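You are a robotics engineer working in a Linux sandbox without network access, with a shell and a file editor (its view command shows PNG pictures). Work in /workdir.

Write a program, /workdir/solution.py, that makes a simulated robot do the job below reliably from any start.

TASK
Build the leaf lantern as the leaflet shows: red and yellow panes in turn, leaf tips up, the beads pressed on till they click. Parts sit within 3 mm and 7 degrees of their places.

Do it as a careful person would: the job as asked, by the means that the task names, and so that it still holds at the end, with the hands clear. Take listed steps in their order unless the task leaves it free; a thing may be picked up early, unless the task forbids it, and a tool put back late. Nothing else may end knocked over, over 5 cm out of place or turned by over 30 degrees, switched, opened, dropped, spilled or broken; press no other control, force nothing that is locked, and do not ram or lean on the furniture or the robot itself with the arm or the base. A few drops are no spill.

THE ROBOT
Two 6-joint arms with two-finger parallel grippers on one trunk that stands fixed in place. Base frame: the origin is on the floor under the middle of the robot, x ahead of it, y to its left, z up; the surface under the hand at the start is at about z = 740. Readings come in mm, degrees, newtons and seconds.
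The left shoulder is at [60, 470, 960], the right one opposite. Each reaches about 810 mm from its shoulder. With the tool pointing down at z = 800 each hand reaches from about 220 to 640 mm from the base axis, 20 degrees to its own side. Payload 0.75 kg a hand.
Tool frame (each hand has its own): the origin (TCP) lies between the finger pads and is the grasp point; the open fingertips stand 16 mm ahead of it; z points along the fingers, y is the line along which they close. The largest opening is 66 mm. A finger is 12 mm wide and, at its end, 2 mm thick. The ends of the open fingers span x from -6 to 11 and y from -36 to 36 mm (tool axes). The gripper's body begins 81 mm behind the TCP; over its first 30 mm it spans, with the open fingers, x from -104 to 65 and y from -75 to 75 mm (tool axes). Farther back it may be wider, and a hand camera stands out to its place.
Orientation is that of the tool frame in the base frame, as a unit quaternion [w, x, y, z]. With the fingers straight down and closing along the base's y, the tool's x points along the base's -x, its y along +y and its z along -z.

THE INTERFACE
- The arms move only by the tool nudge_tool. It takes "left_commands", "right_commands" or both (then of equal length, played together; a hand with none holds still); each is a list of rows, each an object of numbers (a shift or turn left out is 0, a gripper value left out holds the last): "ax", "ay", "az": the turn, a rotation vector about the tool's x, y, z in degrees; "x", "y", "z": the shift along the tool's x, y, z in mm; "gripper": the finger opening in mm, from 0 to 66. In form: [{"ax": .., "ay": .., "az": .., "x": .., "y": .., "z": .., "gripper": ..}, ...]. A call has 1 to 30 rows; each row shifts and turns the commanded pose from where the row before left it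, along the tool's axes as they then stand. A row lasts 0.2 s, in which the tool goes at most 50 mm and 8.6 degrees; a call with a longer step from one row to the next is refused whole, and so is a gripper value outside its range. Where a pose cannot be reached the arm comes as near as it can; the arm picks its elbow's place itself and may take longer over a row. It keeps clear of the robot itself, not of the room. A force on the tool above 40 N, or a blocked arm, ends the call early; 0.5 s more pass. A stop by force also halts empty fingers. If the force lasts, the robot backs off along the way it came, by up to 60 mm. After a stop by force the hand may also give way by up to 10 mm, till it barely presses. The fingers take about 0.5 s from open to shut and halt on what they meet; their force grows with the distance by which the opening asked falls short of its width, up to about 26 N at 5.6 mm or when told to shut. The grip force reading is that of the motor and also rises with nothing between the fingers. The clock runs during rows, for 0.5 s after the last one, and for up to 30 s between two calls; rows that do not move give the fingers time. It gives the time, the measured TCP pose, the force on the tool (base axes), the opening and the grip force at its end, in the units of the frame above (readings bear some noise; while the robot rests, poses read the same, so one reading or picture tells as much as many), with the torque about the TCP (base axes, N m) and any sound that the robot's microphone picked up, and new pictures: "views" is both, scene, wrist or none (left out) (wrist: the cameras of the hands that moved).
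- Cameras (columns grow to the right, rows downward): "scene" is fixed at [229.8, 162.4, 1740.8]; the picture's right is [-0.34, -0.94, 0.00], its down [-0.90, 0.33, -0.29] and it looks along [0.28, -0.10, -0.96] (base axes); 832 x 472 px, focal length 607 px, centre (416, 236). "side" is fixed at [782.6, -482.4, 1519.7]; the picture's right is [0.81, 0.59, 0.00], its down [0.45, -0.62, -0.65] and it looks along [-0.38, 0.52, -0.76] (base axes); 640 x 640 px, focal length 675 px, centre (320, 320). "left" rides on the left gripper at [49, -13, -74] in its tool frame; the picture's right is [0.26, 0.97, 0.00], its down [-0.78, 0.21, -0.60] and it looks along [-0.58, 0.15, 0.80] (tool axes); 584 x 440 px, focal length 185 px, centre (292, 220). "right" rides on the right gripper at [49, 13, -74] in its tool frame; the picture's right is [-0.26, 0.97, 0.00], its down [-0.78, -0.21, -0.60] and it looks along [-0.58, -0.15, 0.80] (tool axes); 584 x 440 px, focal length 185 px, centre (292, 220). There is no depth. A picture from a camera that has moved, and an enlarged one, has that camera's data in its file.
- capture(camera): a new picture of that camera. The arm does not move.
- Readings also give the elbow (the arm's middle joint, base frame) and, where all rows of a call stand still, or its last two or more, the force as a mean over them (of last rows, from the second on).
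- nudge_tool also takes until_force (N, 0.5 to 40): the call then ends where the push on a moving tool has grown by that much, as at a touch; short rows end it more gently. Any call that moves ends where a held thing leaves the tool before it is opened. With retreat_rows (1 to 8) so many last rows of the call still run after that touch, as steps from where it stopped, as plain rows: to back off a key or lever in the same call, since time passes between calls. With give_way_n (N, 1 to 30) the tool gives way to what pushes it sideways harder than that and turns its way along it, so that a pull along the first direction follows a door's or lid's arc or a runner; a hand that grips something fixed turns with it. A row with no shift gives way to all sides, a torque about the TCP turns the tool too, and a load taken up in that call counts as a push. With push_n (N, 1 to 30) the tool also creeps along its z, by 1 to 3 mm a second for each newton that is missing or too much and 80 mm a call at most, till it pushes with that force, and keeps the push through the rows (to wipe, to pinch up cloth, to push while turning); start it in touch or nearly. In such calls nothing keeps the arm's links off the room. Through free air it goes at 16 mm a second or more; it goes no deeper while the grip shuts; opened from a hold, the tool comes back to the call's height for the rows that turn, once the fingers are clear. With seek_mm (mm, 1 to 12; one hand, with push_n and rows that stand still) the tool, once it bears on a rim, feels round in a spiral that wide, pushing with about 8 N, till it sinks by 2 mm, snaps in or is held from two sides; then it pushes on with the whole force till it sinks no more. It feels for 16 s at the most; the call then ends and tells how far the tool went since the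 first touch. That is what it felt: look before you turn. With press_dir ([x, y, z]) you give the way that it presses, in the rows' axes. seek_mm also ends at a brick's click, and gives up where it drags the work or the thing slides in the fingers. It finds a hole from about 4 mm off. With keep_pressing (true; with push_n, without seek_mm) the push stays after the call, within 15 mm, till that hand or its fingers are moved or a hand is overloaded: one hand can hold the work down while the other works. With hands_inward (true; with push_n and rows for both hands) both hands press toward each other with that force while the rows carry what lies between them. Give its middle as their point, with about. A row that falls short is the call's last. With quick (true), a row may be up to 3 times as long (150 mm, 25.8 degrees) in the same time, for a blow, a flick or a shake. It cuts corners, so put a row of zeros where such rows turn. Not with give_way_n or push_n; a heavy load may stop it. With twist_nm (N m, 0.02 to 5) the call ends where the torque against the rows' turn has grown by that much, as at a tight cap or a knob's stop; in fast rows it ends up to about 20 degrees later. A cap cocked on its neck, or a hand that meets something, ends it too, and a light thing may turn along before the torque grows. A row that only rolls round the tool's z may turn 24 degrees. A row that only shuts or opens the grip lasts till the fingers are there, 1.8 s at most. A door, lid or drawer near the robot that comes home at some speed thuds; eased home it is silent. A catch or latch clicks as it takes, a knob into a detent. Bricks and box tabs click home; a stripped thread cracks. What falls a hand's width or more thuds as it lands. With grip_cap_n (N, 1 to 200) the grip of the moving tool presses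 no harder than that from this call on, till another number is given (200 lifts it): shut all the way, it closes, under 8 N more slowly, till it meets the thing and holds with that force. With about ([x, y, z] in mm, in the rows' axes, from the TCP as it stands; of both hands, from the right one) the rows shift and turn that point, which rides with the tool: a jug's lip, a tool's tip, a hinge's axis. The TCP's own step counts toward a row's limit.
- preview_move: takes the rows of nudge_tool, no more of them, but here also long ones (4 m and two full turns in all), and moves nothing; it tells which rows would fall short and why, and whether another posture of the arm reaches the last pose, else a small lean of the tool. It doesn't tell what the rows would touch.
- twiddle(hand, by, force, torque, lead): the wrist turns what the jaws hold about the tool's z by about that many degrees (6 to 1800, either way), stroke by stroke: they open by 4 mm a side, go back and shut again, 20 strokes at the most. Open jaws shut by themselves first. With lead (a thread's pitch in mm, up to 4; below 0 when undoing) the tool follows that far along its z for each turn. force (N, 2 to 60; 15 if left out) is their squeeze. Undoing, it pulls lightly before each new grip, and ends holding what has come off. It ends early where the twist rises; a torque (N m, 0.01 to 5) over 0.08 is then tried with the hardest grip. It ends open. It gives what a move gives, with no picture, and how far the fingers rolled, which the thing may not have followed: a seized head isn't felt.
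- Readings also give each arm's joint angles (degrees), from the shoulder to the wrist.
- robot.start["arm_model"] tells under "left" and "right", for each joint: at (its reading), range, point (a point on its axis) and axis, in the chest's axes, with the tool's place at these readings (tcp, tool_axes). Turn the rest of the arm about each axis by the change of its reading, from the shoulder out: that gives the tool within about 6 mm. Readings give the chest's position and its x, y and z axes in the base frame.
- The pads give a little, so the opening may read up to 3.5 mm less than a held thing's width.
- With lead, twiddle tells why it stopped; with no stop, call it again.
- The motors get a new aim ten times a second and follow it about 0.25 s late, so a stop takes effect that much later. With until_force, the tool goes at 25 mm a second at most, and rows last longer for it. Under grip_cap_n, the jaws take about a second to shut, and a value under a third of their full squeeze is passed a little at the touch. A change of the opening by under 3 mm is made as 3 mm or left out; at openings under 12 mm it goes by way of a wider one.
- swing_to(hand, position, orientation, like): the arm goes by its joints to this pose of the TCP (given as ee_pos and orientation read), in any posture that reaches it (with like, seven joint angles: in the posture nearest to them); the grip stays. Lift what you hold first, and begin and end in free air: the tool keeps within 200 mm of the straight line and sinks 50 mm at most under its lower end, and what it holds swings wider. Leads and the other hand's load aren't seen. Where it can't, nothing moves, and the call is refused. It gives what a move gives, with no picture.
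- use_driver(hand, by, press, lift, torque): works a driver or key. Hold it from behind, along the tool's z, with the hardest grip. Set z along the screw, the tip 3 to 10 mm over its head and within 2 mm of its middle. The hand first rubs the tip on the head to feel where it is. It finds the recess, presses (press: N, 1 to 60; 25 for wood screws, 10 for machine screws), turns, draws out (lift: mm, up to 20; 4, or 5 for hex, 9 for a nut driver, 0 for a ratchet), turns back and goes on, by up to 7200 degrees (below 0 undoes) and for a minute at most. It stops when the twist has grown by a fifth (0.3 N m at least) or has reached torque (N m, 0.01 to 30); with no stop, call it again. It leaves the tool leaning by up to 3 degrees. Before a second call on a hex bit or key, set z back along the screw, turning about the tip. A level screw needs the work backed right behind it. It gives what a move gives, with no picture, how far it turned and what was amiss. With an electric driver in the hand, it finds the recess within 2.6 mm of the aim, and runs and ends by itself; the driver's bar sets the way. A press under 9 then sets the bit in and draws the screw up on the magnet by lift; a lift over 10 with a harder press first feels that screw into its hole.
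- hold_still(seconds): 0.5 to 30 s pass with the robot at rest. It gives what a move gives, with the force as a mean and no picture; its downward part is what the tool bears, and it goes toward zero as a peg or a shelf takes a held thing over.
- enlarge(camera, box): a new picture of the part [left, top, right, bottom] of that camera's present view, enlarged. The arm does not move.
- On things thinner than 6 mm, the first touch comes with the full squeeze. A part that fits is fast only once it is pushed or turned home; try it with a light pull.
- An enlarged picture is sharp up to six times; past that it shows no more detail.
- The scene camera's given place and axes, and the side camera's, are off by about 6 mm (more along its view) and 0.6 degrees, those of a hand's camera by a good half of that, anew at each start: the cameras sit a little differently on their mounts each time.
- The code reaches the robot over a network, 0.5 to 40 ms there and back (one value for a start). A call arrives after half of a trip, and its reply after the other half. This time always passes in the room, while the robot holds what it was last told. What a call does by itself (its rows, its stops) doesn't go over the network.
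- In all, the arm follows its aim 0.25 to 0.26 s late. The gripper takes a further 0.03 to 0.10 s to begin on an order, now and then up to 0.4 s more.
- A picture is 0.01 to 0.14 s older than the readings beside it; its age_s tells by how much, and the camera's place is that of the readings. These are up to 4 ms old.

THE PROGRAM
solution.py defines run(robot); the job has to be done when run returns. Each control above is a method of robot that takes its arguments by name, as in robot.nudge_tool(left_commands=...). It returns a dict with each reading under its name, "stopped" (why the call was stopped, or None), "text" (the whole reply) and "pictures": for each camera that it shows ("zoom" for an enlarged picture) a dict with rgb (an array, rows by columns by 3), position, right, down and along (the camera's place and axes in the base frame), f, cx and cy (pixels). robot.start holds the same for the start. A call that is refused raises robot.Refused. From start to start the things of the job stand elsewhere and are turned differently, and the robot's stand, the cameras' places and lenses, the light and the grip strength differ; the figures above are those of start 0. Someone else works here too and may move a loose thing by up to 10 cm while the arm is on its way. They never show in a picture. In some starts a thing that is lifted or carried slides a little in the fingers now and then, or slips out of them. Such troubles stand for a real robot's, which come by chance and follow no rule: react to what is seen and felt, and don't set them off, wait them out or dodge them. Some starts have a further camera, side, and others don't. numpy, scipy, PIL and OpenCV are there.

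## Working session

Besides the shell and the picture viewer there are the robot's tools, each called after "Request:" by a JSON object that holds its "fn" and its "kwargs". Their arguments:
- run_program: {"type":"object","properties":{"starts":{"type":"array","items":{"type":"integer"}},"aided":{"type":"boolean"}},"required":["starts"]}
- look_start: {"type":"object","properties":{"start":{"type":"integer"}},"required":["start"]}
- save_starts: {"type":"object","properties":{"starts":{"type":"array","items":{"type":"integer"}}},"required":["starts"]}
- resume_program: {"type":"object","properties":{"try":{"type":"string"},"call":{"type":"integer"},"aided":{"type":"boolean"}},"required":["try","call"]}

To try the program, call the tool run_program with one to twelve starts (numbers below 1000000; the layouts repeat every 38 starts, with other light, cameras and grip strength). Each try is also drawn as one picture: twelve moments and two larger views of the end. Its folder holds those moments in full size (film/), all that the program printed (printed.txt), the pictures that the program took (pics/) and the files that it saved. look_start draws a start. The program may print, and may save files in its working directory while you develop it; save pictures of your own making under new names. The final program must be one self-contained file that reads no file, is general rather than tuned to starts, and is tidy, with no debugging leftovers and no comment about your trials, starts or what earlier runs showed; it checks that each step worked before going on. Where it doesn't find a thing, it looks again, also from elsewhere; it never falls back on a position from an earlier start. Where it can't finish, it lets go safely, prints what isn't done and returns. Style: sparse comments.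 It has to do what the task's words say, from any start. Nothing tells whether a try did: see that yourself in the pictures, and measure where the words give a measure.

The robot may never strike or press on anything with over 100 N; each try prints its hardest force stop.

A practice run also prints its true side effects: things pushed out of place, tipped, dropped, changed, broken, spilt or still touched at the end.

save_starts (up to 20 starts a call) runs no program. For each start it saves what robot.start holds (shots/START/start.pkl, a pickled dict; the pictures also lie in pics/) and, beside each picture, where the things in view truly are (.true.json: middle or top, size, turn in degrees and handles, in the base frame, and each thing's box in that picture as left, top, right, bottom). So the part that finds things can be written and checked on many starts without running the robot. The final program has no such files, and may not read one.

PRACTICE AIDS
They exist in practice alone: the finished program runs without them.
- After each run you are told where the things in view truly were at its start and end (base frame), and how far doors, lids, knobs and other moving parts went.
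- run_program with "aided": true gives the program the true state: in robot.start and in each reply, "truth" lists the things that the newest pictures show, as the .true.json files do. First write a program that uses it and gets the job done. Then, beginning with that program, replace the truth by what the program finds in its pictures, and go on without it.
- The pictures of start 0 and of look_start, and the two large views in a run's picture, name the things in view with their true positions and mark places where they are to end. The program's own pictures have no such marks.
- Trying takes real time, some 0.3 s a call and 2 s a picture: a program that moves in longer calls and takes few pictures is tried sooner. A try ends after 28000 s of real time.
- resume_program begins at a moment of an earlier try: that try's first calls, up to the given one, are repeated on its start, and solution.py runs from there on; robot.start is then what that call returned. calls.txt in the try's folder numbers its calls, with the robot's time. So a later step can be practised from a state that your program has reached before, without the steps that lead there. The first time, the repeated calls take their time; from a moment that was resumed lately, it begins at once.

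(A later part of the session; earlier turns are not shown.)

```bash
cd /workdir; cat src/c_arm.py
```

```text
# ---------------------------------------------------------------- arms

JOINTS = [0, 1, 3, 4, 5, 6]
SURFACE = 745.0


class Trouble(Exception):
    """A step that did not work as meant."""


class Defeat(Exception):
    """The job can't be finished."""


class Lost(Trouble):
    def __init__(self, thing, how):
        super().__init__("the %s %s" % (thing.kind.name, how))
        self.thing = thing


def angle_about(axis, a, b):
    return math.atan2(axis @ np.cross(a, b), a @ b - (a @ axis) * (b @ axis))


class Chain:
    """An arm's kinematics as its motors see it, in the base frame."""

    def __init__(self, model, chest):
        self.axes = unit(np.array(model["axis"])[JOINTS])
        self.points = np.array(model["point"])[JOINTS] + chest
        self.limits = np.array(model["range"])[JOINTS] * RAD
        u, _, vt = np.linalg.svd(np.array(model["tool_axes"]).T)
        self.home = frame(u @ vt, np.array(model["tcp"]) + chest)
        self.home, self.axes, self.points = self.links(-np.array(model["at"])[JOINTS] * RAD)
        self.shoulder, self.elbow, self.wrist = self.points[[1, 2, 4]]
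        self.wrist_in_tool = apply(inv(self.home), self.wrist)

    def links(self, q):
        """The tool's pose, and each joint's axis and point."""
        R, p = np.eye(3), np.zeros(3)
        axes, points = np.empty((6, 3)), np.empty((6, 3))
        for i in range(6):
            axes[i], points[i] = R @ self.axes[i], R @ self.points[i] + p
            R = R @ rot(self.axes[i] * q[i])
            p = points[i] - R @ self.points[i]
        return frame(R, p) @ self.home, axes, points

    def fk(self, q):
        return self.links(q)[0]

    def jacobian(self, q):
        T, axes, points = self.links(q)
        return T, np.r_[np.cross(axes, T[:3, 3] - points).T, axes.T]

    def ik(self, T):
        """Joint angles with the elbow up and the wrist bent down; None out of reach."""
        a = self.axes
        goal = apply(T, self.wrist_in_tool) - self.shoulder
        upper, fore = self.elbow - self.shoulder, self.wrist - self.elbow
        cos = (goal @ goal - upper @ upper - fore @ fore) / (2 * math.sqrt((upper @ upper) * (fore @ fore)))
        if abs(cos) > 1:
            return None
        q = np.zeros(6)
        q[0] = angle_about(a[0], np.cross(a[1], EZ), goal)
        q[2] = math.acos(cos) - angle_about(a[2], upper, fore)
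        q[1] = angle_about(a[1], upper + rot(a[2] * q[2]) @ fore, rot(-a[0] * q[0]) @ goal)
        rest = (rot(a[0] * q[0]) @ rot(a[1] * (q[1] + q[2]))).T @ T[:3, :3] @ self.home[:3, :3].T
        aim = rest @ a[5]
        q[4] = math.acos(np.clip(aim @ a[5], -1, 1))
        q[3] = angle_about(a[3], rot(a[4] * q[4]) @ a[5], aim)
        q[5] = angle_about(a[5], a[4], (rot(a[3] * q[3]) @ rot(a[4] * q[4])).T @ rest @ a[4])
        return q


class Calibration:
    """Kalman filter from motor angles to the true pose over the mat.

    State: joint offsets 0:6, sag 6:12, stand 12:18, camera mount 18:24, link lengths 24:26, and joint
    offsets that hold only near the last picture 26:32.
    """

    LOCAL = 0.09 * RAD

    def __init__(self, chain, mount):
        self.chain, self.mount = chain, mount
        self.x = np.zeros(32)
        self.x[14] = -SURFACE
        spread = np.r_[np.array([1, 1, 1, 3, 3, 3]) * RAD, np.array([0, .1, .15, .5, .5, 0]) * RAD,
                       15, 15, 8, np.array([.1, .1, 1]) * RAD, 3, 3, 3, [.35 * RAD] * 3, 1, 1, [self.LOCAL] * 6]
        self.P = np.diag(spread ** 2)
        self.seen_at = np.zeros(6)

    def nearness(self, q):
        return math.exp(-np.linalg.norm(q - self.seen_at) / (25 * RAD))

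    def load(self, q):
        T, axes, points = self.chain.links(q)
        centres = [(points[1] + points[2]) / 2, (points[2] + points[4]) / 2, points[4], apply(T, (-10, 0, -110))]
        carried = np.array([[0, 0, 0, 0], [1.5, 1, .5, 1], [0, 1, .5, 1], [0, 0, 0, 1], [0, 0, 0, 1], [0, 0, 0, 0]])
        lever = carried @ np.array(centres) - carried.sum(1)[:, None] * points
        return 0.00981 * (axes[:, 1] * lever[:, 0] - axes[:, 0] * lever[:, 1])

    def offsets(self, q):
        return self.x[:6] + self.x[6:12] * self.load(q) + self.x[26:] * self.nearness(q)

    def stand(self):
        return frame(rot(self.x[15:18]), self.x[12:15])

    def stretch(self, points):
        return unit(points[[2, 4]] - points[[1, 2]])

    def tool(self, q):
        T, _, points = self.chain.links(q + self.offsets(q))
        T[:3, 3] += self.x[24:26] @ self.stretch(points)
        return self.stand() @ T

    def lens(self):
        return nudged(self.mount, self.x[18:24])

    def joints(self, T):
        T = inv(self.stand()) @ T
        true = self.chain.ik(T)
        if true is None:
            return None
        true = self.chain.ik(shift(*-self.x[24:26] @ self.stretch(self.chain.links(true)[2])) @ T)
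        if true is None:
            return None
        return true - self.offsets(true - self.offsets(true - self.x[:6]))

    def expect(self, q):
        """The camera's pose at q, its derivative by the state, and its covariance."""
        fade = np.r_[np.ones(26), [self.nearness(q)] * 6]
        self.x *= fade
        self.P = self.P * np.outer(fade, fade) + np.diag((1 - fade ** 2) * self.LOCAL ** 2)
        self.seen_at = q.copy()
        tool, stand = self.tool(q), self.stand()
        T = tool @ self.lens()
        _, axes, points = self.chain.links(q + self.offsets(q))
        axes, points = axes @ stand[:3, :3].T, apply(stand, points)
        J = np.r_[np.cross(axes, T[:3, 3] - points).T, axes.T]
        H = np.zeros((6, 32))
        H[:, :6], H[:, 6:12], H[:, 26:] = J, J * self.load(q), J
        H[:, 12:18] = np.eye(6)
        H[:3, 15:18] = np.cross(np.eye(3), T[:3, 3] - stand[:3, 3]).T
        H[:3, 18:21] = H[3:, 21:24] = tool[:3, :3]
        H[:3, 24:26] = self.stretch(points).T
        return T, H, H @ self.P @ H.T + np.diag([.15 ** 2] * 3 + [(.05 * RAD) ** 2] * 3)

    def loosen(self, at, shifts, degrees):
        """Allow for the mat having slid, and turned about a point."""
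        root = np.zeros((32, 3))
        root[12, 0] = root[13, 1] = shifts
        root[12:18, 2] = np.r_[np.cross(EZ, self.x[12:15] - at), EZ] * degrees * RAD
        self.P = self.P + root @ root.T

    def learn(self, q, seen, cov, gate=60):
        for _ in range(3):
            T, H, S = self.expect(q)
            e, S = gap(T, seen), S + cov
            if _ == 0:
                before, self.surprise = self.x.copy(), e @ np.linalg.solve(S, e)
                if self.surprise > gate:
                    return False
            K = np.linalg.solve(S, H @ self.P).T
            self.x = before + K @ (e + H @ (self.x - before))
        self.P = self.P - K @ H @ self.P
        self.P = (self.P + self.P.T) / 2
        return True


class Bands:
    """How far a command has to lead each joint to move it one way: a regression on the joint's load."""

    LOADS = np.array([1, 13, 6, 1.5, 1.5, 1])
    SPREAD = np.outer([.08, .3, .15, .08, .12, .08], [1, 1, .7, .7]) * RAD
    NOISE = np.array([.12, .15, .14, .3, .2, .3]) * RAD

    def __init__(self):
        self.x = np.array([[0, 0, .14, 0], [-.15, -.45, .6, .5], [.1, 0, .3, 0],
                           [0, 0, .12, 0], [-.05, 0, .24, 0], [0, 0, .14, 0]]) * RAD
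        self.P = np.array([np.diag(s ** 2) for s in self.SPREAD])

    def terms(self, load, way):
        load, way = load / self.LOADS, way * np.ones(6)
        return np.c_[np.ones(6), load, way, way * np.abs(load)]

    def lead(self, load, way):
        return (self.terms(load, way) * self.x).sum(1)

    def learn(self, load, way, miss, moved):
        for j, h in enumerate(self.terms(load, way)):
            if moved[j]:
                P = self.P[j] + np.diag((self.SPREAD[j] * 0.04) ** 2)
                gain = P @ h / (h @ P @ h + self.NOISE[j] ** 2)
                self.x[j] += gain * np.clip(miss[j], -4 * self.NOISE[j], 4 * self.NOISE[j])
                self.P[j] = P - np.outer(gain, h @ P)


class Arm:
    """One arm. Poses are true poses over the mat; commands allow for each joint's dead band."""

    STIFFNESS = np.array([43, 265, 227, 78, 37, 10.4]) * 1000

    def __init__(self, robot, side):
        self.robot, self.side, self.other = robot, side, None
        self.chain = Chain(robot.start["arm_model"][side], np.array(robot.start["chest position"]))
        self.read(robot.start)
        self.cal = Calibration(self.chain, inv(self.chain.fk(self.q)) @ View(robot.start["pictures"][side]).told)
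        self.command = self.q.copy()
        self.bands, self.hand = Bands(), Hand(side)
        self.opening = self.width
        self.locks, self.tone = 0, np.array([0, 0, 4.6])
        self.heard = []
        self.thing = self.hold = self.grasp = self.held_width = None
        self.parked = False

    def read(self, reply):
        w, x, y, z = reply[self.side + "_orientation"]
        self.q = np.array(reply[self.side + "_joint angles"])[JOINTS] * RAD
        self.refine(frame(Rotation.from_quat([x, y, z, w]).as_matrix(), reply[self.side + "_ee_pos"]), 0.04, 0.04)
        self.width = reply[self.side + "_gripper_width"]
        self.force = np.array(reply.get(self.side + "_mean force", reply[self.side + "_contact_force"]))

    def refine(self, told, turn_noise, joint_noise):
        T, J = self.chain.jacobian(self.q)
        w = 1 / np.r_[[0.06] * 3, [turn_noise * RAD] * 3]
        A = np.r_[J * w[:, None], np.eye(6) / (joint_noise * RAD)]
        self.q = self.q + np.linalg.lstsq(A, np.r_[gap(T, told) * w, np.zeros(6)], rcond=None)[0]

    def listen(self, reply):
        self.heard += [line for line in reply["text"].splitlines() if line.startswith("heard")]
        return reply

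    def clicked(self):
        return any("snap" in sound or "click" in sound for sound in self.heard)

    def take_in(self, reply):
        self.read(reply)
        self.other.read(reply)
        self.listen(reply)
        ODD(reply)  # dev
        return not reply["stopped"] and "out of reach" not in reply["text"]

    @property
    def pose(self):
        return self.cal.tool(self.q)

    def held(self, slack):
        return self.grasp._replace(pose=inv(self.hold), slack=slack)

    def forearm(self, q):
        wrist, elbow = apply(self.cal.stand(), self.chain.links(q)[2][[4, 2]])
        along = unit(elbow - wrist)
        across = unit(np.cross(along, EZ))
        return frame(np.c_[across, np.cross(along, across), along], wrist)

    def solids(self, q=None):
        q = self.q if q is None else q
        return self.hand.solids(self.cal.tool(q), self.width) + [(FOREARM.solids[0], self.forearm(q))]

    def trunk(self):
        return [(solid, self.cal.stand()) for solid in TRUNK]

    def edge(self, q, way):
        return self.bands.lead(self.cal.load(q), way)

    def rest(self):
        """Tell the motors to stay where they are, which also makes their command known."""
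        self.command = self.q + self.edge(self.q, 0)
        T = self.chain.fk(self.command)
        x, y, z, w = Rotation.from_matrix(T[:3, :3]).as_quat()
        try:
            self.take_in(self.robot.swing_to(hand=self.side, position=T[:3, 3].tolist(), orientation=[w, x, y, z]))
        except self.robot.Refused:
            self.command = self.q.copy()

    def send(self, commands, pause=0, grip=None, **options):
        """Play joint commands, one a row."""
        T, rows = self.chain.fk(self.command), []
        for self.command in commands:
            d = gap(T, self.chain.fk(self.command))
            n = int(max(np.linalg.norm(d[:3]) / 48, np.linalg.norm(d[3:]) / (8.3 * RAD))) + 1
            for _ in range(n):
                step = np.r_[d[:3] @ T[:3, :3], d[3:] @ T[:3, :3] / RAD] / n
                rows.append(dict(zip(("x", "y", "z", "ax", "ay", "az"), map(float, step))))
                T = nudged(T, d / n)
        rows += [{} for _ in range(pause)]
        if grip is not None:
            rows[0]["gripper"] = self.opening = float(grip)
        for i in range(0, len(rows), 30):
            if not self.take_in(self.robot.nudge_tool(**{self.side + "_commands": rows[i:i + 30]}, **options)):
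                self.rest()
                return False
        return True

    def follow(self, path, free=True, **options):
        """Go through joint angles, leading each joint by its dead band; in free air, learn those bands."""
        commands, anchor, way, run = [], self.q.copy(), np.zeros(6), np.zeros(6)
        for q in path:
            moves = np.abs(q - anchor) > 0.04 * RAD
            run = np.where(moves & (np.sign(q - anchor) != way), 0, run) + moves * np.abs(q - anchor)
            way, anchor = np.where(moves, np.sign(q - anchor), way), np.where(moves, q, anchor)
            commands.append(anchor + self.edge(q, way))
        q0, c0 = self.q.copy(), self.command.copy()  # dev
        done = self.send(commands, **options)
        MOVES.append((self.side, free, len(path), options.get('pause', 0), q0, c0, anchor, way, run, commands[-1], self.q.copy(), self.cal.load(anchor), self.jacobian(self.pose[:3, 3]), self.robot.n))  # dev
        if done and free:
            self.bands.learn(self.cal.load(anchor), way, anchor - self.q, run > 0.15 * RAD)
        return done

    def reachable(self, T, bend=17, wrist=13):
        q = self.cal.joints(T)
        if q is None or q[2] < bend * RAD or q[4] < wrist * RAD:
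            return None
        room = np.minimum(q - self.chain.limits[:, 0], self.chain.limits[:, 1] - q)
        return q if room.min() > bend / 3 * RAD else None

    @staticmethod
    def fractions(rows):
        n = int(rows * 1.25 + 1.5)
        speed = np.minimum(1, np.minimum(np.arange(n) + 1, n - np.arange(n) - 0.5) / max(1, min(3, n / 3)))
        return np.cumsum(speed) / speed.sum()

    def straight(self, A, B, step=25):
        """Joint angles along a straight line; None if it leaves the arm's reach."""
        d = gap(A, B)
        rows = max(np.linalg.norm(d[:3]) / step, np.linalg.norm(d[3:]) / (5 * RAD))
        path = [self.reachable(nudged(A, d * s), 6, 4) for s in np.r_[0, self.fractions(rows)]]
        if all(q is not None for q in path) and np.abs(np.diff(path, axis=0)).max() < 40 * RAD:
            return path[1:]

    def curved(self, a, b):
        """Joint angles evenly from a to b."""
        along = [self.chain.fk(a + (b - a) * s) for s in np.linspace(0, 1, 6)]
        d = np.array([gap(A, B) for A, B in zip(along, along[1:])])
        rows = max(np.linalg.norm(d[:, :3], axis=1).sum() / 36, np.linalg.norm(d[:, 3:], axis=1).sum() / (7 * RAD),
                   np.abs(b - a).max() / (9 * RAD))
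        return [a + (b - a) * s for s in self.fractions(rows)]

    def line(self, T, step=25, **options):
        path = self.straight(self.pose, T, step)
        if path is None:
            raise Trouble("no straight way for the %s arm" % self.side)
        return self.follow(path, **options)

    def jacobian(self, point):
        _, axes, points = self.chain.links(self.q + self.cal.offsets(self.q))
        return np.r_[np.cross(axes, apply(inv(self.cal.stand()), point) - points).T, axes.T]

    def settle(self, T, tip=(0, 0, 0), tol=(0.6, 1.5, 0.8), tries=6):
        """Bring the tool's point tip to where pose T has it; tol is level and upright mm, and degrees."""
        weight = 1 / np.r_[tol[0], tol[0], tol[1], [tol[2] * RAD] * 3]
        at, boost = shift(*tip), 1
        for n in range(tries + 1):
            now = self.pose @ at
            e = gap(now, T @ at) * weight
            off = max(np.linalg.norm(e[:2]), abs(e[2]), np.linalg.norm(e[3:]))
            if off < 1 + 0.08 * n or n == tries:
                return off
            J = self.jacobian(now[:3, 3]) * weight[:, None]
            best = None
            for used in map(np.array, itertools.product((False, True), repeat=6)):
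                dq, A = np.zeros(6), J[:, used]
                dq[used] = np.linalg.solve(A.T @ A + np.eye(used.sum()) / (3 * RAD) ** 2, A.T @ e)
                cost = np.sum((J @ dq - e) ** 2) + np.sum((A * 0.05 * RAD) ** 2) + 0.01 * used.sum()
                if best is None or cost < best[0]:
                    best = cost, dq
            before = self.q
            self.follow([before + best[1] * boost], pause=1)
            boost = min(boost + 0.7, 3) if np.linalg.norm(J @ (self.q - before)) < 0.3 * off else 1

    def press(self, q, point, force, rows=3):
        """With the joints at q, bear on a point with a force through their springs."""
        bend = self.jacobian(point)[:3].T @ force / self.STIFFNESS
        goal = q + bend + self.edge(q, np.clip(bend / (0.5 * RAD), -1, 1))
        return self.send([self.command + (goal - self.command) * (i + 1) / rows for i in range(rows)], pause=2)

    def grip(self, opening, **options):
        self.send([], pause=2, grip=opening, **options)
        return self.width

    def picture(self, pic):
        view = View(pic)
        self.refine(view.told @ inv(self.cal.mount), 0.01, 0.5)
        view.q, view.T = self.q, self.pose @ self.cal.lens()
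        view.mask(self.hand.seen_solids(self.pose, self.width + (1 if self.thing else 0)))
        return view

    def capture(self):
        view = self.picture(self.listen(self.robot.capture(camera=self.side))["pictures"][self.side])
        view.balance(self.tone)
        view.locked, self.tone = self.true_up(view), view.tone
        view.T = self.pose @ self.cal.lens()
        return view

    def enlarge(self, view, pts, margin=8):
        """An enlarged picture of these points, or None if view doesn't hold them or that gains little."""
        px = view.project(pts[view.local(pts)[:, 2] > 5])
        if not len(px):
            return None
        low = np.maximum(px.min(0) - margin, 0).astype(int)
        high = np.minimum(px.max(0) + margin, view.size - 1).astype(int) + 1
        if (high - low).min() < 12 or ((high - low) / view.size).max() > 0.7:
            return None
        reply = self.listen(self.robot.enlarge(camera=self.side, box=np.r_[low, high].tolist()))
        zoom = self.picture(reply["pictures"]["zoom"])
        px = np.stack(np.meshgrid(*np.linspace(10, zoom.size - 10, 30).T), -1)
        same = view.colours(view.project(apply(view.T, zoom.rays(px))))
        zoom.tone = view.tone + np.median(tones(zoom.colours(px)) - tones(same), (0, 1))
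        return zoom

    def true_up(self, view):
        """Learn from the mat's grid in a picture where the arm truly is."""
        self.cal.loosen(self.pose[:3, 3], 0.03, 0.005)
        guess, _, S = self.cal.expect(view.q)
        spread = np.sqrt(np.diag(S))
        sure = spread[:3].max() < 1.5 and spread[3:].max() < 0.6 * RAD
        for lost in (False, True)[not sure:]:
            found = grid_pose(view, guess, lost)
            if found is not None and self.cal.learn(view.q, *found):
                self.locks += 1
                return True
        if found is None or not sure:
            return False
        slid = copy.deepcopy(self.cal)
        slid.loosen(guess[:3, 3], 10, 1.5)
        P('  mat?', gap(guess, found[0]) / DEG, self.cal.surprise)  # dev
        if not slid.learn(view.q, *found, gate=25):
            return False
        self.other.cal.x[12:18] += slid.x[12:18] - self.cal.x[12:18]
        self.other.cal.loosen(guess[:3, 3], 0.5, 0.15)
        P('  MAT SLID', (slid.x[12:18] - self.cal.x[12:18]) / DEG)  # dev
        self.cal = slid
        return True


def pointing(p, yaw=0.0, tilt=0.0):
    """The tool at p, fingers down, then tilted so that they point toward the heading yaw."""
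    return upright(p, yaw) @ frame(np.diag([-1.0, 1, -1])) @ turn(EY, -tilt)
```

```bash
cd /workdir; cat src/d_shapes.py src/e_sight.py
```

```text
# ---------------------------------------------------------------- shapes

def block(xs, ys, zs):
    return np.array(list(itertools.product(xs, ys, zs)), float)


def lathe(profile, n=20, phase=0.0):
    return np.concatenate([ring(r, z, n, phase) for r, z in profile])


def stack(outline, *levels):
    return np.concatenate([np.c_[outline[:, :2], np.full(len(outline), z)] for z in levels])


def triangle(side, corner, z=0.0):
    """A triangle with cut corners, one of them toward +x; the arguments are distances from its middle."""
    half = (2 * side - corner) / math.sqrt(3)
    return np.concatenate([apply(turn(EZ, a), [[corner, -half, z], [corner, half, z]]) for a in (0, 120, 240)])


def hexagon(flat, corner, z=0.0):
    """A hexagon with blunt corners toward multiples of 60 degrees."""
    half = 2 * flat - math.sqrt(3) * corner
    return np.concatenate([apply(turn(EZ, a), [[corner, -half, z], [corner, half, z]]) for a in range(0, 360, 60)])


class Solid:
    """A convex body. Its colour is one name, or a pair for its level faces and its sides."""

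    def __init__(self, pts, colour=None):
        hull = ConvexHull(pts)
        first, face = np.unique(np.round(hull.equations, 3) + 0.0, axis=0, return_index=True, return_inverse=True)[1:]
        self.planes, self.points, face = hull.equations[first], pts[hull.vertices], face.ravel()
        self.middle = (self.points.min(0) + self.points.max(0)) / 2
        self.radius = np.linalg.norm(self.points - self.middle, axis=1).max()
        level, side = colour if isinstance(colour, tuple) else (colour, colour)
        self.colours = [level if abs(n) > 0.99 else side for n in self.planes[:, 2]]
        self.edges = [(*pts[np.delete(hull.simplices[i], k)], face[i], face[j])
                      for i, around in enumerate(hull.neighbors) for k, j in enumerate(around) if face[i] != face[j]]
        self.facets = pts[hull.simplices]

    def distance(self, pts):
        return (self.planes[:, :3] @ pts.T + self.planes[:, 3:]).max(0)

    def hides(self, eye, pts, grow):
        """Which points the body, grown by so much, hides from eye."""
        rate = (pts - eye) @ self.planes[:, :3].T
        at = (grow - self.planes[:, :3] @ eye - self.planes[:, 3]) / np.where(np.abs(rate) < 1e-9, 1e-9, rate)
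        return np.maximum(np.where(rate < 0, at, 0).max(1), 0) < np.minimum(np.where(rate < 0, 1, at).min(1), 1)

    def skin(self, pitch):
        """Points all over its surface."""
        pts = [self.points]
        for a, b, c in self.facets:
            n = int(max(np.linalg.norm(d) for d in (a - b, b - c, c - a)) / pitch * 1.5) + 1
            i, j = np.nonzero(np.add.outer(np.arange(n + 1), np.arange(n + 1)) <= n)
            pts.append(a + np.outer(i / n, b - a) + np.outer(j / n, c - a))
        pts = np.concatenate(pts)
        free, tree, kept = np.ones(len(pts), bool), cKDTree(pts), []
        for i in np.argsort(-(np.abs(pts @ self.planes[:, :3].T + self.planes[:, 3]) < 0.01).sum(1), kind="stable"):
            if free[i]:
                kept.append(i)
                free[tree.query_ball_point(pts[i], pitch * 0.8)] = False
        return pts[kept]


class Cloud:
    """Surface points, each with the clearance that it needs beyond the margin asked for."""

    def __init__(self, pts, need=0.0):
        self.pts, self.need, self.tree = pts, need, cKDTree(pts)


class Obstacles:
    def __init__(self, solids):
        self.solids = [(solid, inv(T)) for solid, T in solids]
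        self.centres = np.array([apply(T, solid.middle) for solid, T in solids])
        self.radii = np.array([solid.radius for solid, _ in solids])

    def room(self, cloud, T, enough=30.0):
        least, gaps = enough, cloud.tree.query(apply(inv(T), self.centres))[0] - self.radii
        for i in np.argsort(gaps):
            if gaps[i] - 4 > least or least < -3:
                break
            solid, back = self.solids[i]
            least = min(least, (solid.distance(apply(back @ T, cloud.pts)) - cloud.need).min())
        return least


class Kind:
    """A kind of thing: convex bodies, and samples along the outlines of its patches of colour.

    Faces that are seen at a slant whose sine is under gloss mirror their surroundings.
    """

    def __init__(self, name, solids, marks=(), pitch=3.0, skip=None, gloss=0.0, least=1):
        self.name, self.solids, self.gloss = name, solids, gloss
        self.points = np.concatenate([s.points for s in solids])
        self.middle = (self.points.min(0) + self.points.max(0)) / 2
        self.radius = np.linalg.norm(self.points - self.middle, axis=1).max()
        self.cloud = Cloud(np.concatenate([s.skin(8) for s in solids]))
        rows = []

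        def add(a, b, inward, face, beyond, colour, pitch):
            n = max(int(np.linalg.norm(b - a) / pitch) + 1, least)
            for at in a + np.outer((np.arange(n) + 0.5) / n, b - a):
                if not (skip and skip(at)):
                    rows.append((at, unit(b - a), inward, face, beyond, colour))

        for s in solids:
            for a, b, f, g in s.edges:
                face, other = s.planes[f, :3], s.planes[g, :3]
                if s.colours[f]:
                    inward = unit(face * (face @ other) - other)
                    add(a, b, inward, face, other * (s.colours[f] == s.colours[g]), s.colours[f], pitch)
        for loop, face, colour in marks:
            for a, b in zip(loop, np.roll(loop, 1, 0)):
                out = unit(np.cross(b - a, face))
                add(a, b, out * np.sign(out @ (a - loop.mean(0))), face, np.zeros(3), colour, pitch * 0.7)
        if rows:
            self.at, self.along, self.inward, self.face, self.beyond, self.colour = map(np.array, zip(*rows))


PIN_RING, BASE_TOP, RECESS = 62.0, 29.0, 4.0
TENON, POST_TOP, PIN_TOP, ROOF_THICK = 12.0, 102.0, 117.0, 6.0
PANE_WIDE, PANE_HIGH, BEAD_HIGH, TABLE = 54.0, 88.0, 15.8, -9.0
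SPOKES = [turn(EZ, 60 * k) @ shift(PIN_RING) for k in range(6)]


def in_groove(p):
    radius, off = np.hypot(p[0], p[1]), wrap(math.degrees(math.atan2(p[1], p[0])) - 60, 120)
    return radius > 7 and abs(off) < 22 or radius < 7 and abs(p[2] - TENON) < 0.1


BASE = Kind("base", [Solid(stack(hexagon(71.0, 80.6), 0, BASE_TOP), ("wood", None))],
            [(apply(S @ turn(EZ, 180), triangle(4.15, 6.7, BASE_TOP)), EZ, "wood") for S in SPOKES], 6,
            skip=lambda p: p[2] < 1 or np.hypot(p[0], p[1]) > 79.5)
ROOF = Kind("roof", [Solid(stack(hexagon(67.4, 76.8), 0, ROOF_THICK), ("wood", None)),
                     Solid(lathe([(11, 6), (11, 21)]), "brown"),
                     Solid(lathe([(11, 21), (13, 24), (13, 29), (11, 31)]), "brown")],
            [(apply(S, ring(2.9, z, 8)), n, "wood") for S in SPOKES for z, n in ((0, -EZ), (ROOF_THICK, EZ))], 6,
            skip=lambda p: np.hypot(p[0], p[1]) > 75.5 or abs(p[2] - 21) < 0.1)
LIGHT = Kind("tea light", [Solid(lathe([(19, 0), (19, 17)], 24), ("white", None)),
                           Solid(lathe([(3, 17), (5, 25), (0.8, 38)], 8))])
POST = Kind("post", [Solid(lathe([(9.24, TENON), (9.24, POST_TOP)], 6, 30), "brown"),
                     Solid(np.r_[triangle(2.8, 4.55), stack(triangle(4.0, 6.5), 2.5, TENON)], "brown"),
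                     Solid(lathe([(2.5, POST_TOP), (2.5, PIN_TOP - 4), (0.8, PIN_TOP)], 12), "wood")],
            [(apply(turn(EZ, a), [(3.6, -1.85, POST_TOP), (9, -1.85, POST_TOP), (9, 1.85, POST_TOP), (3.6, 1.85, POST_TOP)]),
              EZ, "brown") for a in (60, 180, 300)], skip=in_groove)
PANE = Kind("pane", [Solid(np.r_[block((-0.8, 0.8), (-25.5, 25.5), (0,)),
                                 block((-1.5, 1.5), (-27, 27), (2.5, PANE_HIGH))], "black")],
            [(np.array([[x, -20, 7], [x, 20, 7], [x, 20, 81], [x, -20, 81]]), EX * np.sign(x), "black") for x in (-1.5, 1.5)],
            4, gloss=0.35, least=5)
BEAD = Kind("bead", [Solid(lathe([(6, 0), (7.8, 3), (7.8, 8), (7.5, 12), (5.5, BEAD_HIGH)], 16), ("any", "orange"))],
            pitch=2.0)
RACK = Kind("rack", [Solid(block((-28, 28), (-17, 17), (0, 13)))])
STAND = Kind("stand", [Solid(block((-7, 7), (-21, 21), (0, 13)))])
FOREARM = Kind("forearm", [Solid(lathe([(50, -45), (50, 320)], 8))])
TRUNK = [Solid(block((-200, x), (-650, 650), (600, z))) for x, z in ((185, 795), (140, 848))] + [
    Solid(lathe([(75, 800), (75, 1050)], 8) + (60, y, 0)) for y in (-470, 470)]


class Thing:
    """A thing in its pose T. Once fitted it has a slot; sunk is how deep it sticks in the lantern short of that."""

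    def __init__(self, kind, T, colour=None):
        self.kind, self.T, self.origin, self.colour = kind, T, T, colour
        self.slot, self.sunk, self.sure = None, 0.0, kind is not BEAD

    @property
    def middle(self):
        return apply(self.T, self.kind.middle)

    @property
    def solids(self):
        return [(solid, self.T) for solid in self.kind.solids]


def jaw(*sections):
    return np.concatenate([block((x0, x1), (y0, y1), (z,)) for x0, x1, y0, y1, z in sections])


class Hand:
    """The gripper's bodies in the tool's frame."""

    TIP, WAIST, HEEL = (-2.7, 7, 0, 2, 16), (-21, 18.5, 1, 21, -32), (-29, 29, 2, 27, -46)
    FINGER = Solid(jaw(TIP, HEEL, (-24, 24, 2, 27, -72)))
    FINGER_SEEN = [Solid(jaw(TIP, WAIST)), Solid(jaw(WAIST, HEEL, (-29, 29, 2, 27, -56), (-22, 22, 2, 27, -72)))]
    FINGER_SKIN = FINGER.skin(5)

    def __init__(self, side):
        y = -14 if side == "left" else 14
        self.body = [Solid(b) for b in (
            block((-23, 23), (-76, 76), (-100, -72)), block((-38, 30), (-28, 28), (-135, -78)),
            np.array([(x, w, z) for w in (-24, 24) for x, z in ((-36, -112), (-62, -106), (-98, -90), (-108, -94),
                                                                (-119, -122), (-80, -141), (-36, -134))], float),
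            lathe([(42, -135), (45, -225)], 8),
            np.r_[block((22,), (y - 4, y + 4), (-86, -78)), block((44, 64), (y - 12, y + 12), (-91, -72)), [[57, y, -68]]])]
        self.body_skin, self.clouds = np.concatenate([s.skin(11) for s in self.body]), {}

    @staticmethod
    def sides(opening):
        return [frame(np.diag([1.0, s, 1]), (0, s * opening / 2, 0)) for s in (-1, 1)]

    def cloud(self, opening):
        opening = round(opening)
        if opening not in self.clouds:
            pts = np.concatenate([apply(S, self.FINGER_SKIN) for S in self.sides(opening)] + [self.body_skin])
            self.clouds[opening] = Cloud(pts, np.clip(-pts[:, 2] / 20, 0, 4))
        return self.clouds[opening]

    def solids(self, T, opening):
        return [(self.FINGER, T @ S) for S in self.sides(opening)] + [(s, T) for s in self.body]

    def seen_solids(self, T, opening):
        return [(s, T @ S) for S in self.sides(opening) for s in self.FINGER_SEEN] + [(self.body[0], T)]


# ---------------------------------------------------------------- sight

Fit = collections.namedtuple("Fit", "T cov share count")
SCATTER = np.random.default_rng(0).normal(size=(1500, 6))


def doubt(shifts, turns, R=np.eye(3)):
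    """The covariance of a pose from its spreads, in mm and degrees, along the axes R."""
    root = np.kron(np.eye(2), R[:3, :3]) * np.r_[shifts, np.array(turns) * RAD]
    return root @ root.T + np.diag([1e-4] * 3 + [1e-8] * 3)


def hidden(eye, pts, solids, grow):
    out = np.zeros(len(pts), bool)
    rays = unit(pts - eye)
    for solid, T in solids:
        to = apply(T, solid.middle) - eye
        near = np.nonzero((to @ to - (rays @ to) ** 2 < (solid.radius + 1) ** 2) & ~out)[0]
        if len(near):
            out[near] = solid.hides(apply(inv(T), eye), apply(inv(T), pts[near]), grow)
    return out


def outline(view, things, blockers):
    """Points on the things' edges that the view shows: places, normals in the picture, and inner colours."""
    eye, parts = view.T[:3, 3], []
    for thing in things:
        kind, sight = thing.kind, unit(apply(inv(thing.T), eye) - thing.kind.at)
        facing = (kind.face * sight).sum(1)
        rows = (facing > 0) & ((kind.beyond * sight).sum(1) <= kind.gloss * (facing > kind.gloss))
        colour = np.where(facing > kind.gloss, kind.colour, "any")
        at = apply(thing.T, kind.at)
        rows = np.nonzero(rows & view.shows(view.project(at)))[0]
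        others = blockers + [s for t in things if t is not thing for s in t.solids]
        rows = rows[~hidden(eye, at[rows], thing.solids, -0.3) & ~hidden(eye, at[rows], others, 0.8)]
        R = thing.T[:3, :3].T
        parts.append((at[rows], kind.along[rows] @ R, kind.inward[rows] @ R, colour[rows]))
    at, along, inward, colour = map(np.concatenate, zip(*parts))
    px = view.project(at)
    normal = unit((view.project(at + along * 0.1) - px) @ [[0, 1], [-1, 0]] + 1e-12)
    normal *= np.where(((view.project(at + inward * 0.1) - px) * normal).sum(1) > 0, -1, 1)[:, None]
    return at, normal, colour


def crossings(view, px, normal, colour, reach):
    """Along each normal, the likeliest places where its colour ends, and how likely they are."""
    steps = np.arange(-reach - 3, reach + 4)
    rgb = view.colours(px[:, None] + steps[:, None] * normal[:, None])
    member = np.zeros(rgb.shape[:2])
    for name in set(colour):
        member[colour == name] = view.tint(name, rgb[colour == name])
    rgb = rgb.astype(np.float32)
    slope = np.linalg.norm(rgb[:, 2:] - rgb[:, :-2], axis=2)[:, 1:-1]
    before, here, after = slope[:, :-2], slope[:, 1:-1], slope[:, 2:]
    inner = np.maximum.reduce([member[:, :-6], member[:, 1:-5], member[:, 2:-4]])
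    outer = np.minimum(member[:, 6:], member[:, 5:-1])
    contrast = here / (rgb[:, 3:-3].mean(2) + 30)
    worth = (here >= before) * (here > after) * soft(contrast, 0.04, 0.2) * inner * (1 - 0.7 * outer)
    place = steps[3:-3] + np.clip((after - before) / (4 * here - 2 * before - 2 * after + 1e-6), -1, 1)
    best = np.argsort(-worth * (1 - 0.4 * np.abs(steps[3:-3]) / reach), 1)[:, :4]
    return np.take_along_axis(place, best, 1), np.take_along_axis(worth, best, 1)


def evidence(views, things, blockers, centre, search):
    """For each edge point: its shift by a change of pose, the crossings near it, and their noise, in pixels."""
    parts = []
    for view in views:
        at, normal, colour = outline(view, things, blockers)
        if len(at):
            p = view.local(at)
            grad = np.c_[normal, -(normal * p[:, :2]).sum(1) / p[:, 2]] * view.f / p[:, 2:] @ view.T[:3, :3].T
            J = np.c_[grad, np.cross(at - centre, grad)]
            noise = np.hypot(0.45, 0.18 * np.linalg.norm(grad, axis=1))
            reach = int(min(np.max(2.5 * np.sqrt(((J @ search) * J).sum(1)) + 3 * noise) + 2, 90))
            parts.append((J, *crossings(view, view.project(at), normal, colour, reach), noise))
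    return [np.concatenate(p) for p in zip(*parts)]


def fit(things, views, blockers, F, prior, rounds=3):
    """Move the things as one with the frame F, to where their outlines lie on the pictures' edges."""
    T, search, hold = F, prior, np.linalg.inv(prior)
    for n in range(rounds):
        moved = [Thing(t.kind, T @ inv(F) @ t.T) for t in things]
        found = evidence(views, moved, blockers, T[:3, 3], search)
        if not found or len(found[0]) < 8:
            return Fit(F, prior, 0.0, 0)
        J, place, worth, noise = found
        spread, gone = np.sqrt(((J @ search) * J).sum(1)), gap(F, T)
        step, rows, fineness = np.zeros(7), np.arange(len(J)), 0.3
        if np.median(spread / noise) > 3:
            some = rows[::1 + len(rows) // 160]
            for scale, fineness in ((1.2, 0.3), (0.35, 0.12)):
                trials = step[:6] + scale * SCATTER @ np.linalg.cholesky(search).T
                e = (place[some] - (trials @ J[some].T)[..., None]) / np.hypot(fineness * spread, 2 * noise)[some, None]
                score = (worth[some] / (1 + e * e)).max(2).mean(1)
                step[:6] = trials[np.argmax(score - 0.004 * (((trials + gone) @ hold) * (trials + gone)).sum(1))]
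        # The seventh unknown is how much larger than life blur and glare make things look.
        A = np.c_[J, np.ones(len(J))]
        for share in np.array([1, 1, 0.6, 0.6, 0.3, 0.3, 0, 0, 0]) * fineness:
            width = np.hypot(share * spread, 2 * noise)
            e = place - (A @ step)[:, None]
            weight = worth / (1 + (e / width[:, None]) ** 2) ** 2
            e, weight = e[rows, weight.argmax(1)], weight.max(1)
            w = weight / width ** 2
            H = (A.T * w) @ A + block_diag(hold, 4)
            step += np.linalg.solve(H, (A.T * w) @ e - np.r_[hold @ (gone + step[:6]), 4 * step[6]])
        T, cov = nudged(T, step[:6]), np.linalg.inv(H)[:6, :6]
        search = cov + prior * 0.03 / (n + 1) ** 2
    return Fit(T, cov, float(np.minimum(weight * 2, 1).mean()), len(J))


def mosaic(views, colour, z, xs, ys, known=()):
    """How much each place of a level has a colour, over the views that show it, and how well it is seen."""
    pts = np.stack([*np.meshgrid(xs, ys, indexing="ij"), np.full((len(xs), len(ys)), float(z))], -1)
    total, seen = np.zeros(pts.shape[:2]), np.zeros(pts.shape[:2])
    for view in views:
        px, covered = view.project(pts), np.zeros(view.size[::-1], np.uint8)
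        for solid, T in known:
            corners = apply(T, solid.points)
            if view.local(corners)[:, 2].min() > 5:
                cv2.fillConvexPoly(covered, cv2.convexHull(view.project(corners).round().astype(np.int32)), 1)
        cell = np.clip(px, 0, view.size - 1).astype(int)
        free = view.shows(px) & (cv2.dilate(covered, np.ones((3, 3), np.uint8))[cell[..., 1], cell[..., 0]] == 0)
        weight = free * np.minimum(1, 220 / np.linalg.norm(pts - view.T[:3, 3], axis=-1)) ** 3
        total += weight * view.tint(colour, view.colours(px))
        seen += weight
    return total / (seen + 0.05), seen


def peaks(score, xs, ys, apart, floor, most):
    score, found = score.copy(), []
    while score.max() > floor and len(found) < most:
        i, j = np.unravel_index(score.argmax(), score.shape)
        found.append((xs[i], ys[j], score[i, j]))
        score[np.hypot(*np.meshgrid(xs - xs[i], ys - ys[j], indexing="ij")) < apart] = 0
    return found
```

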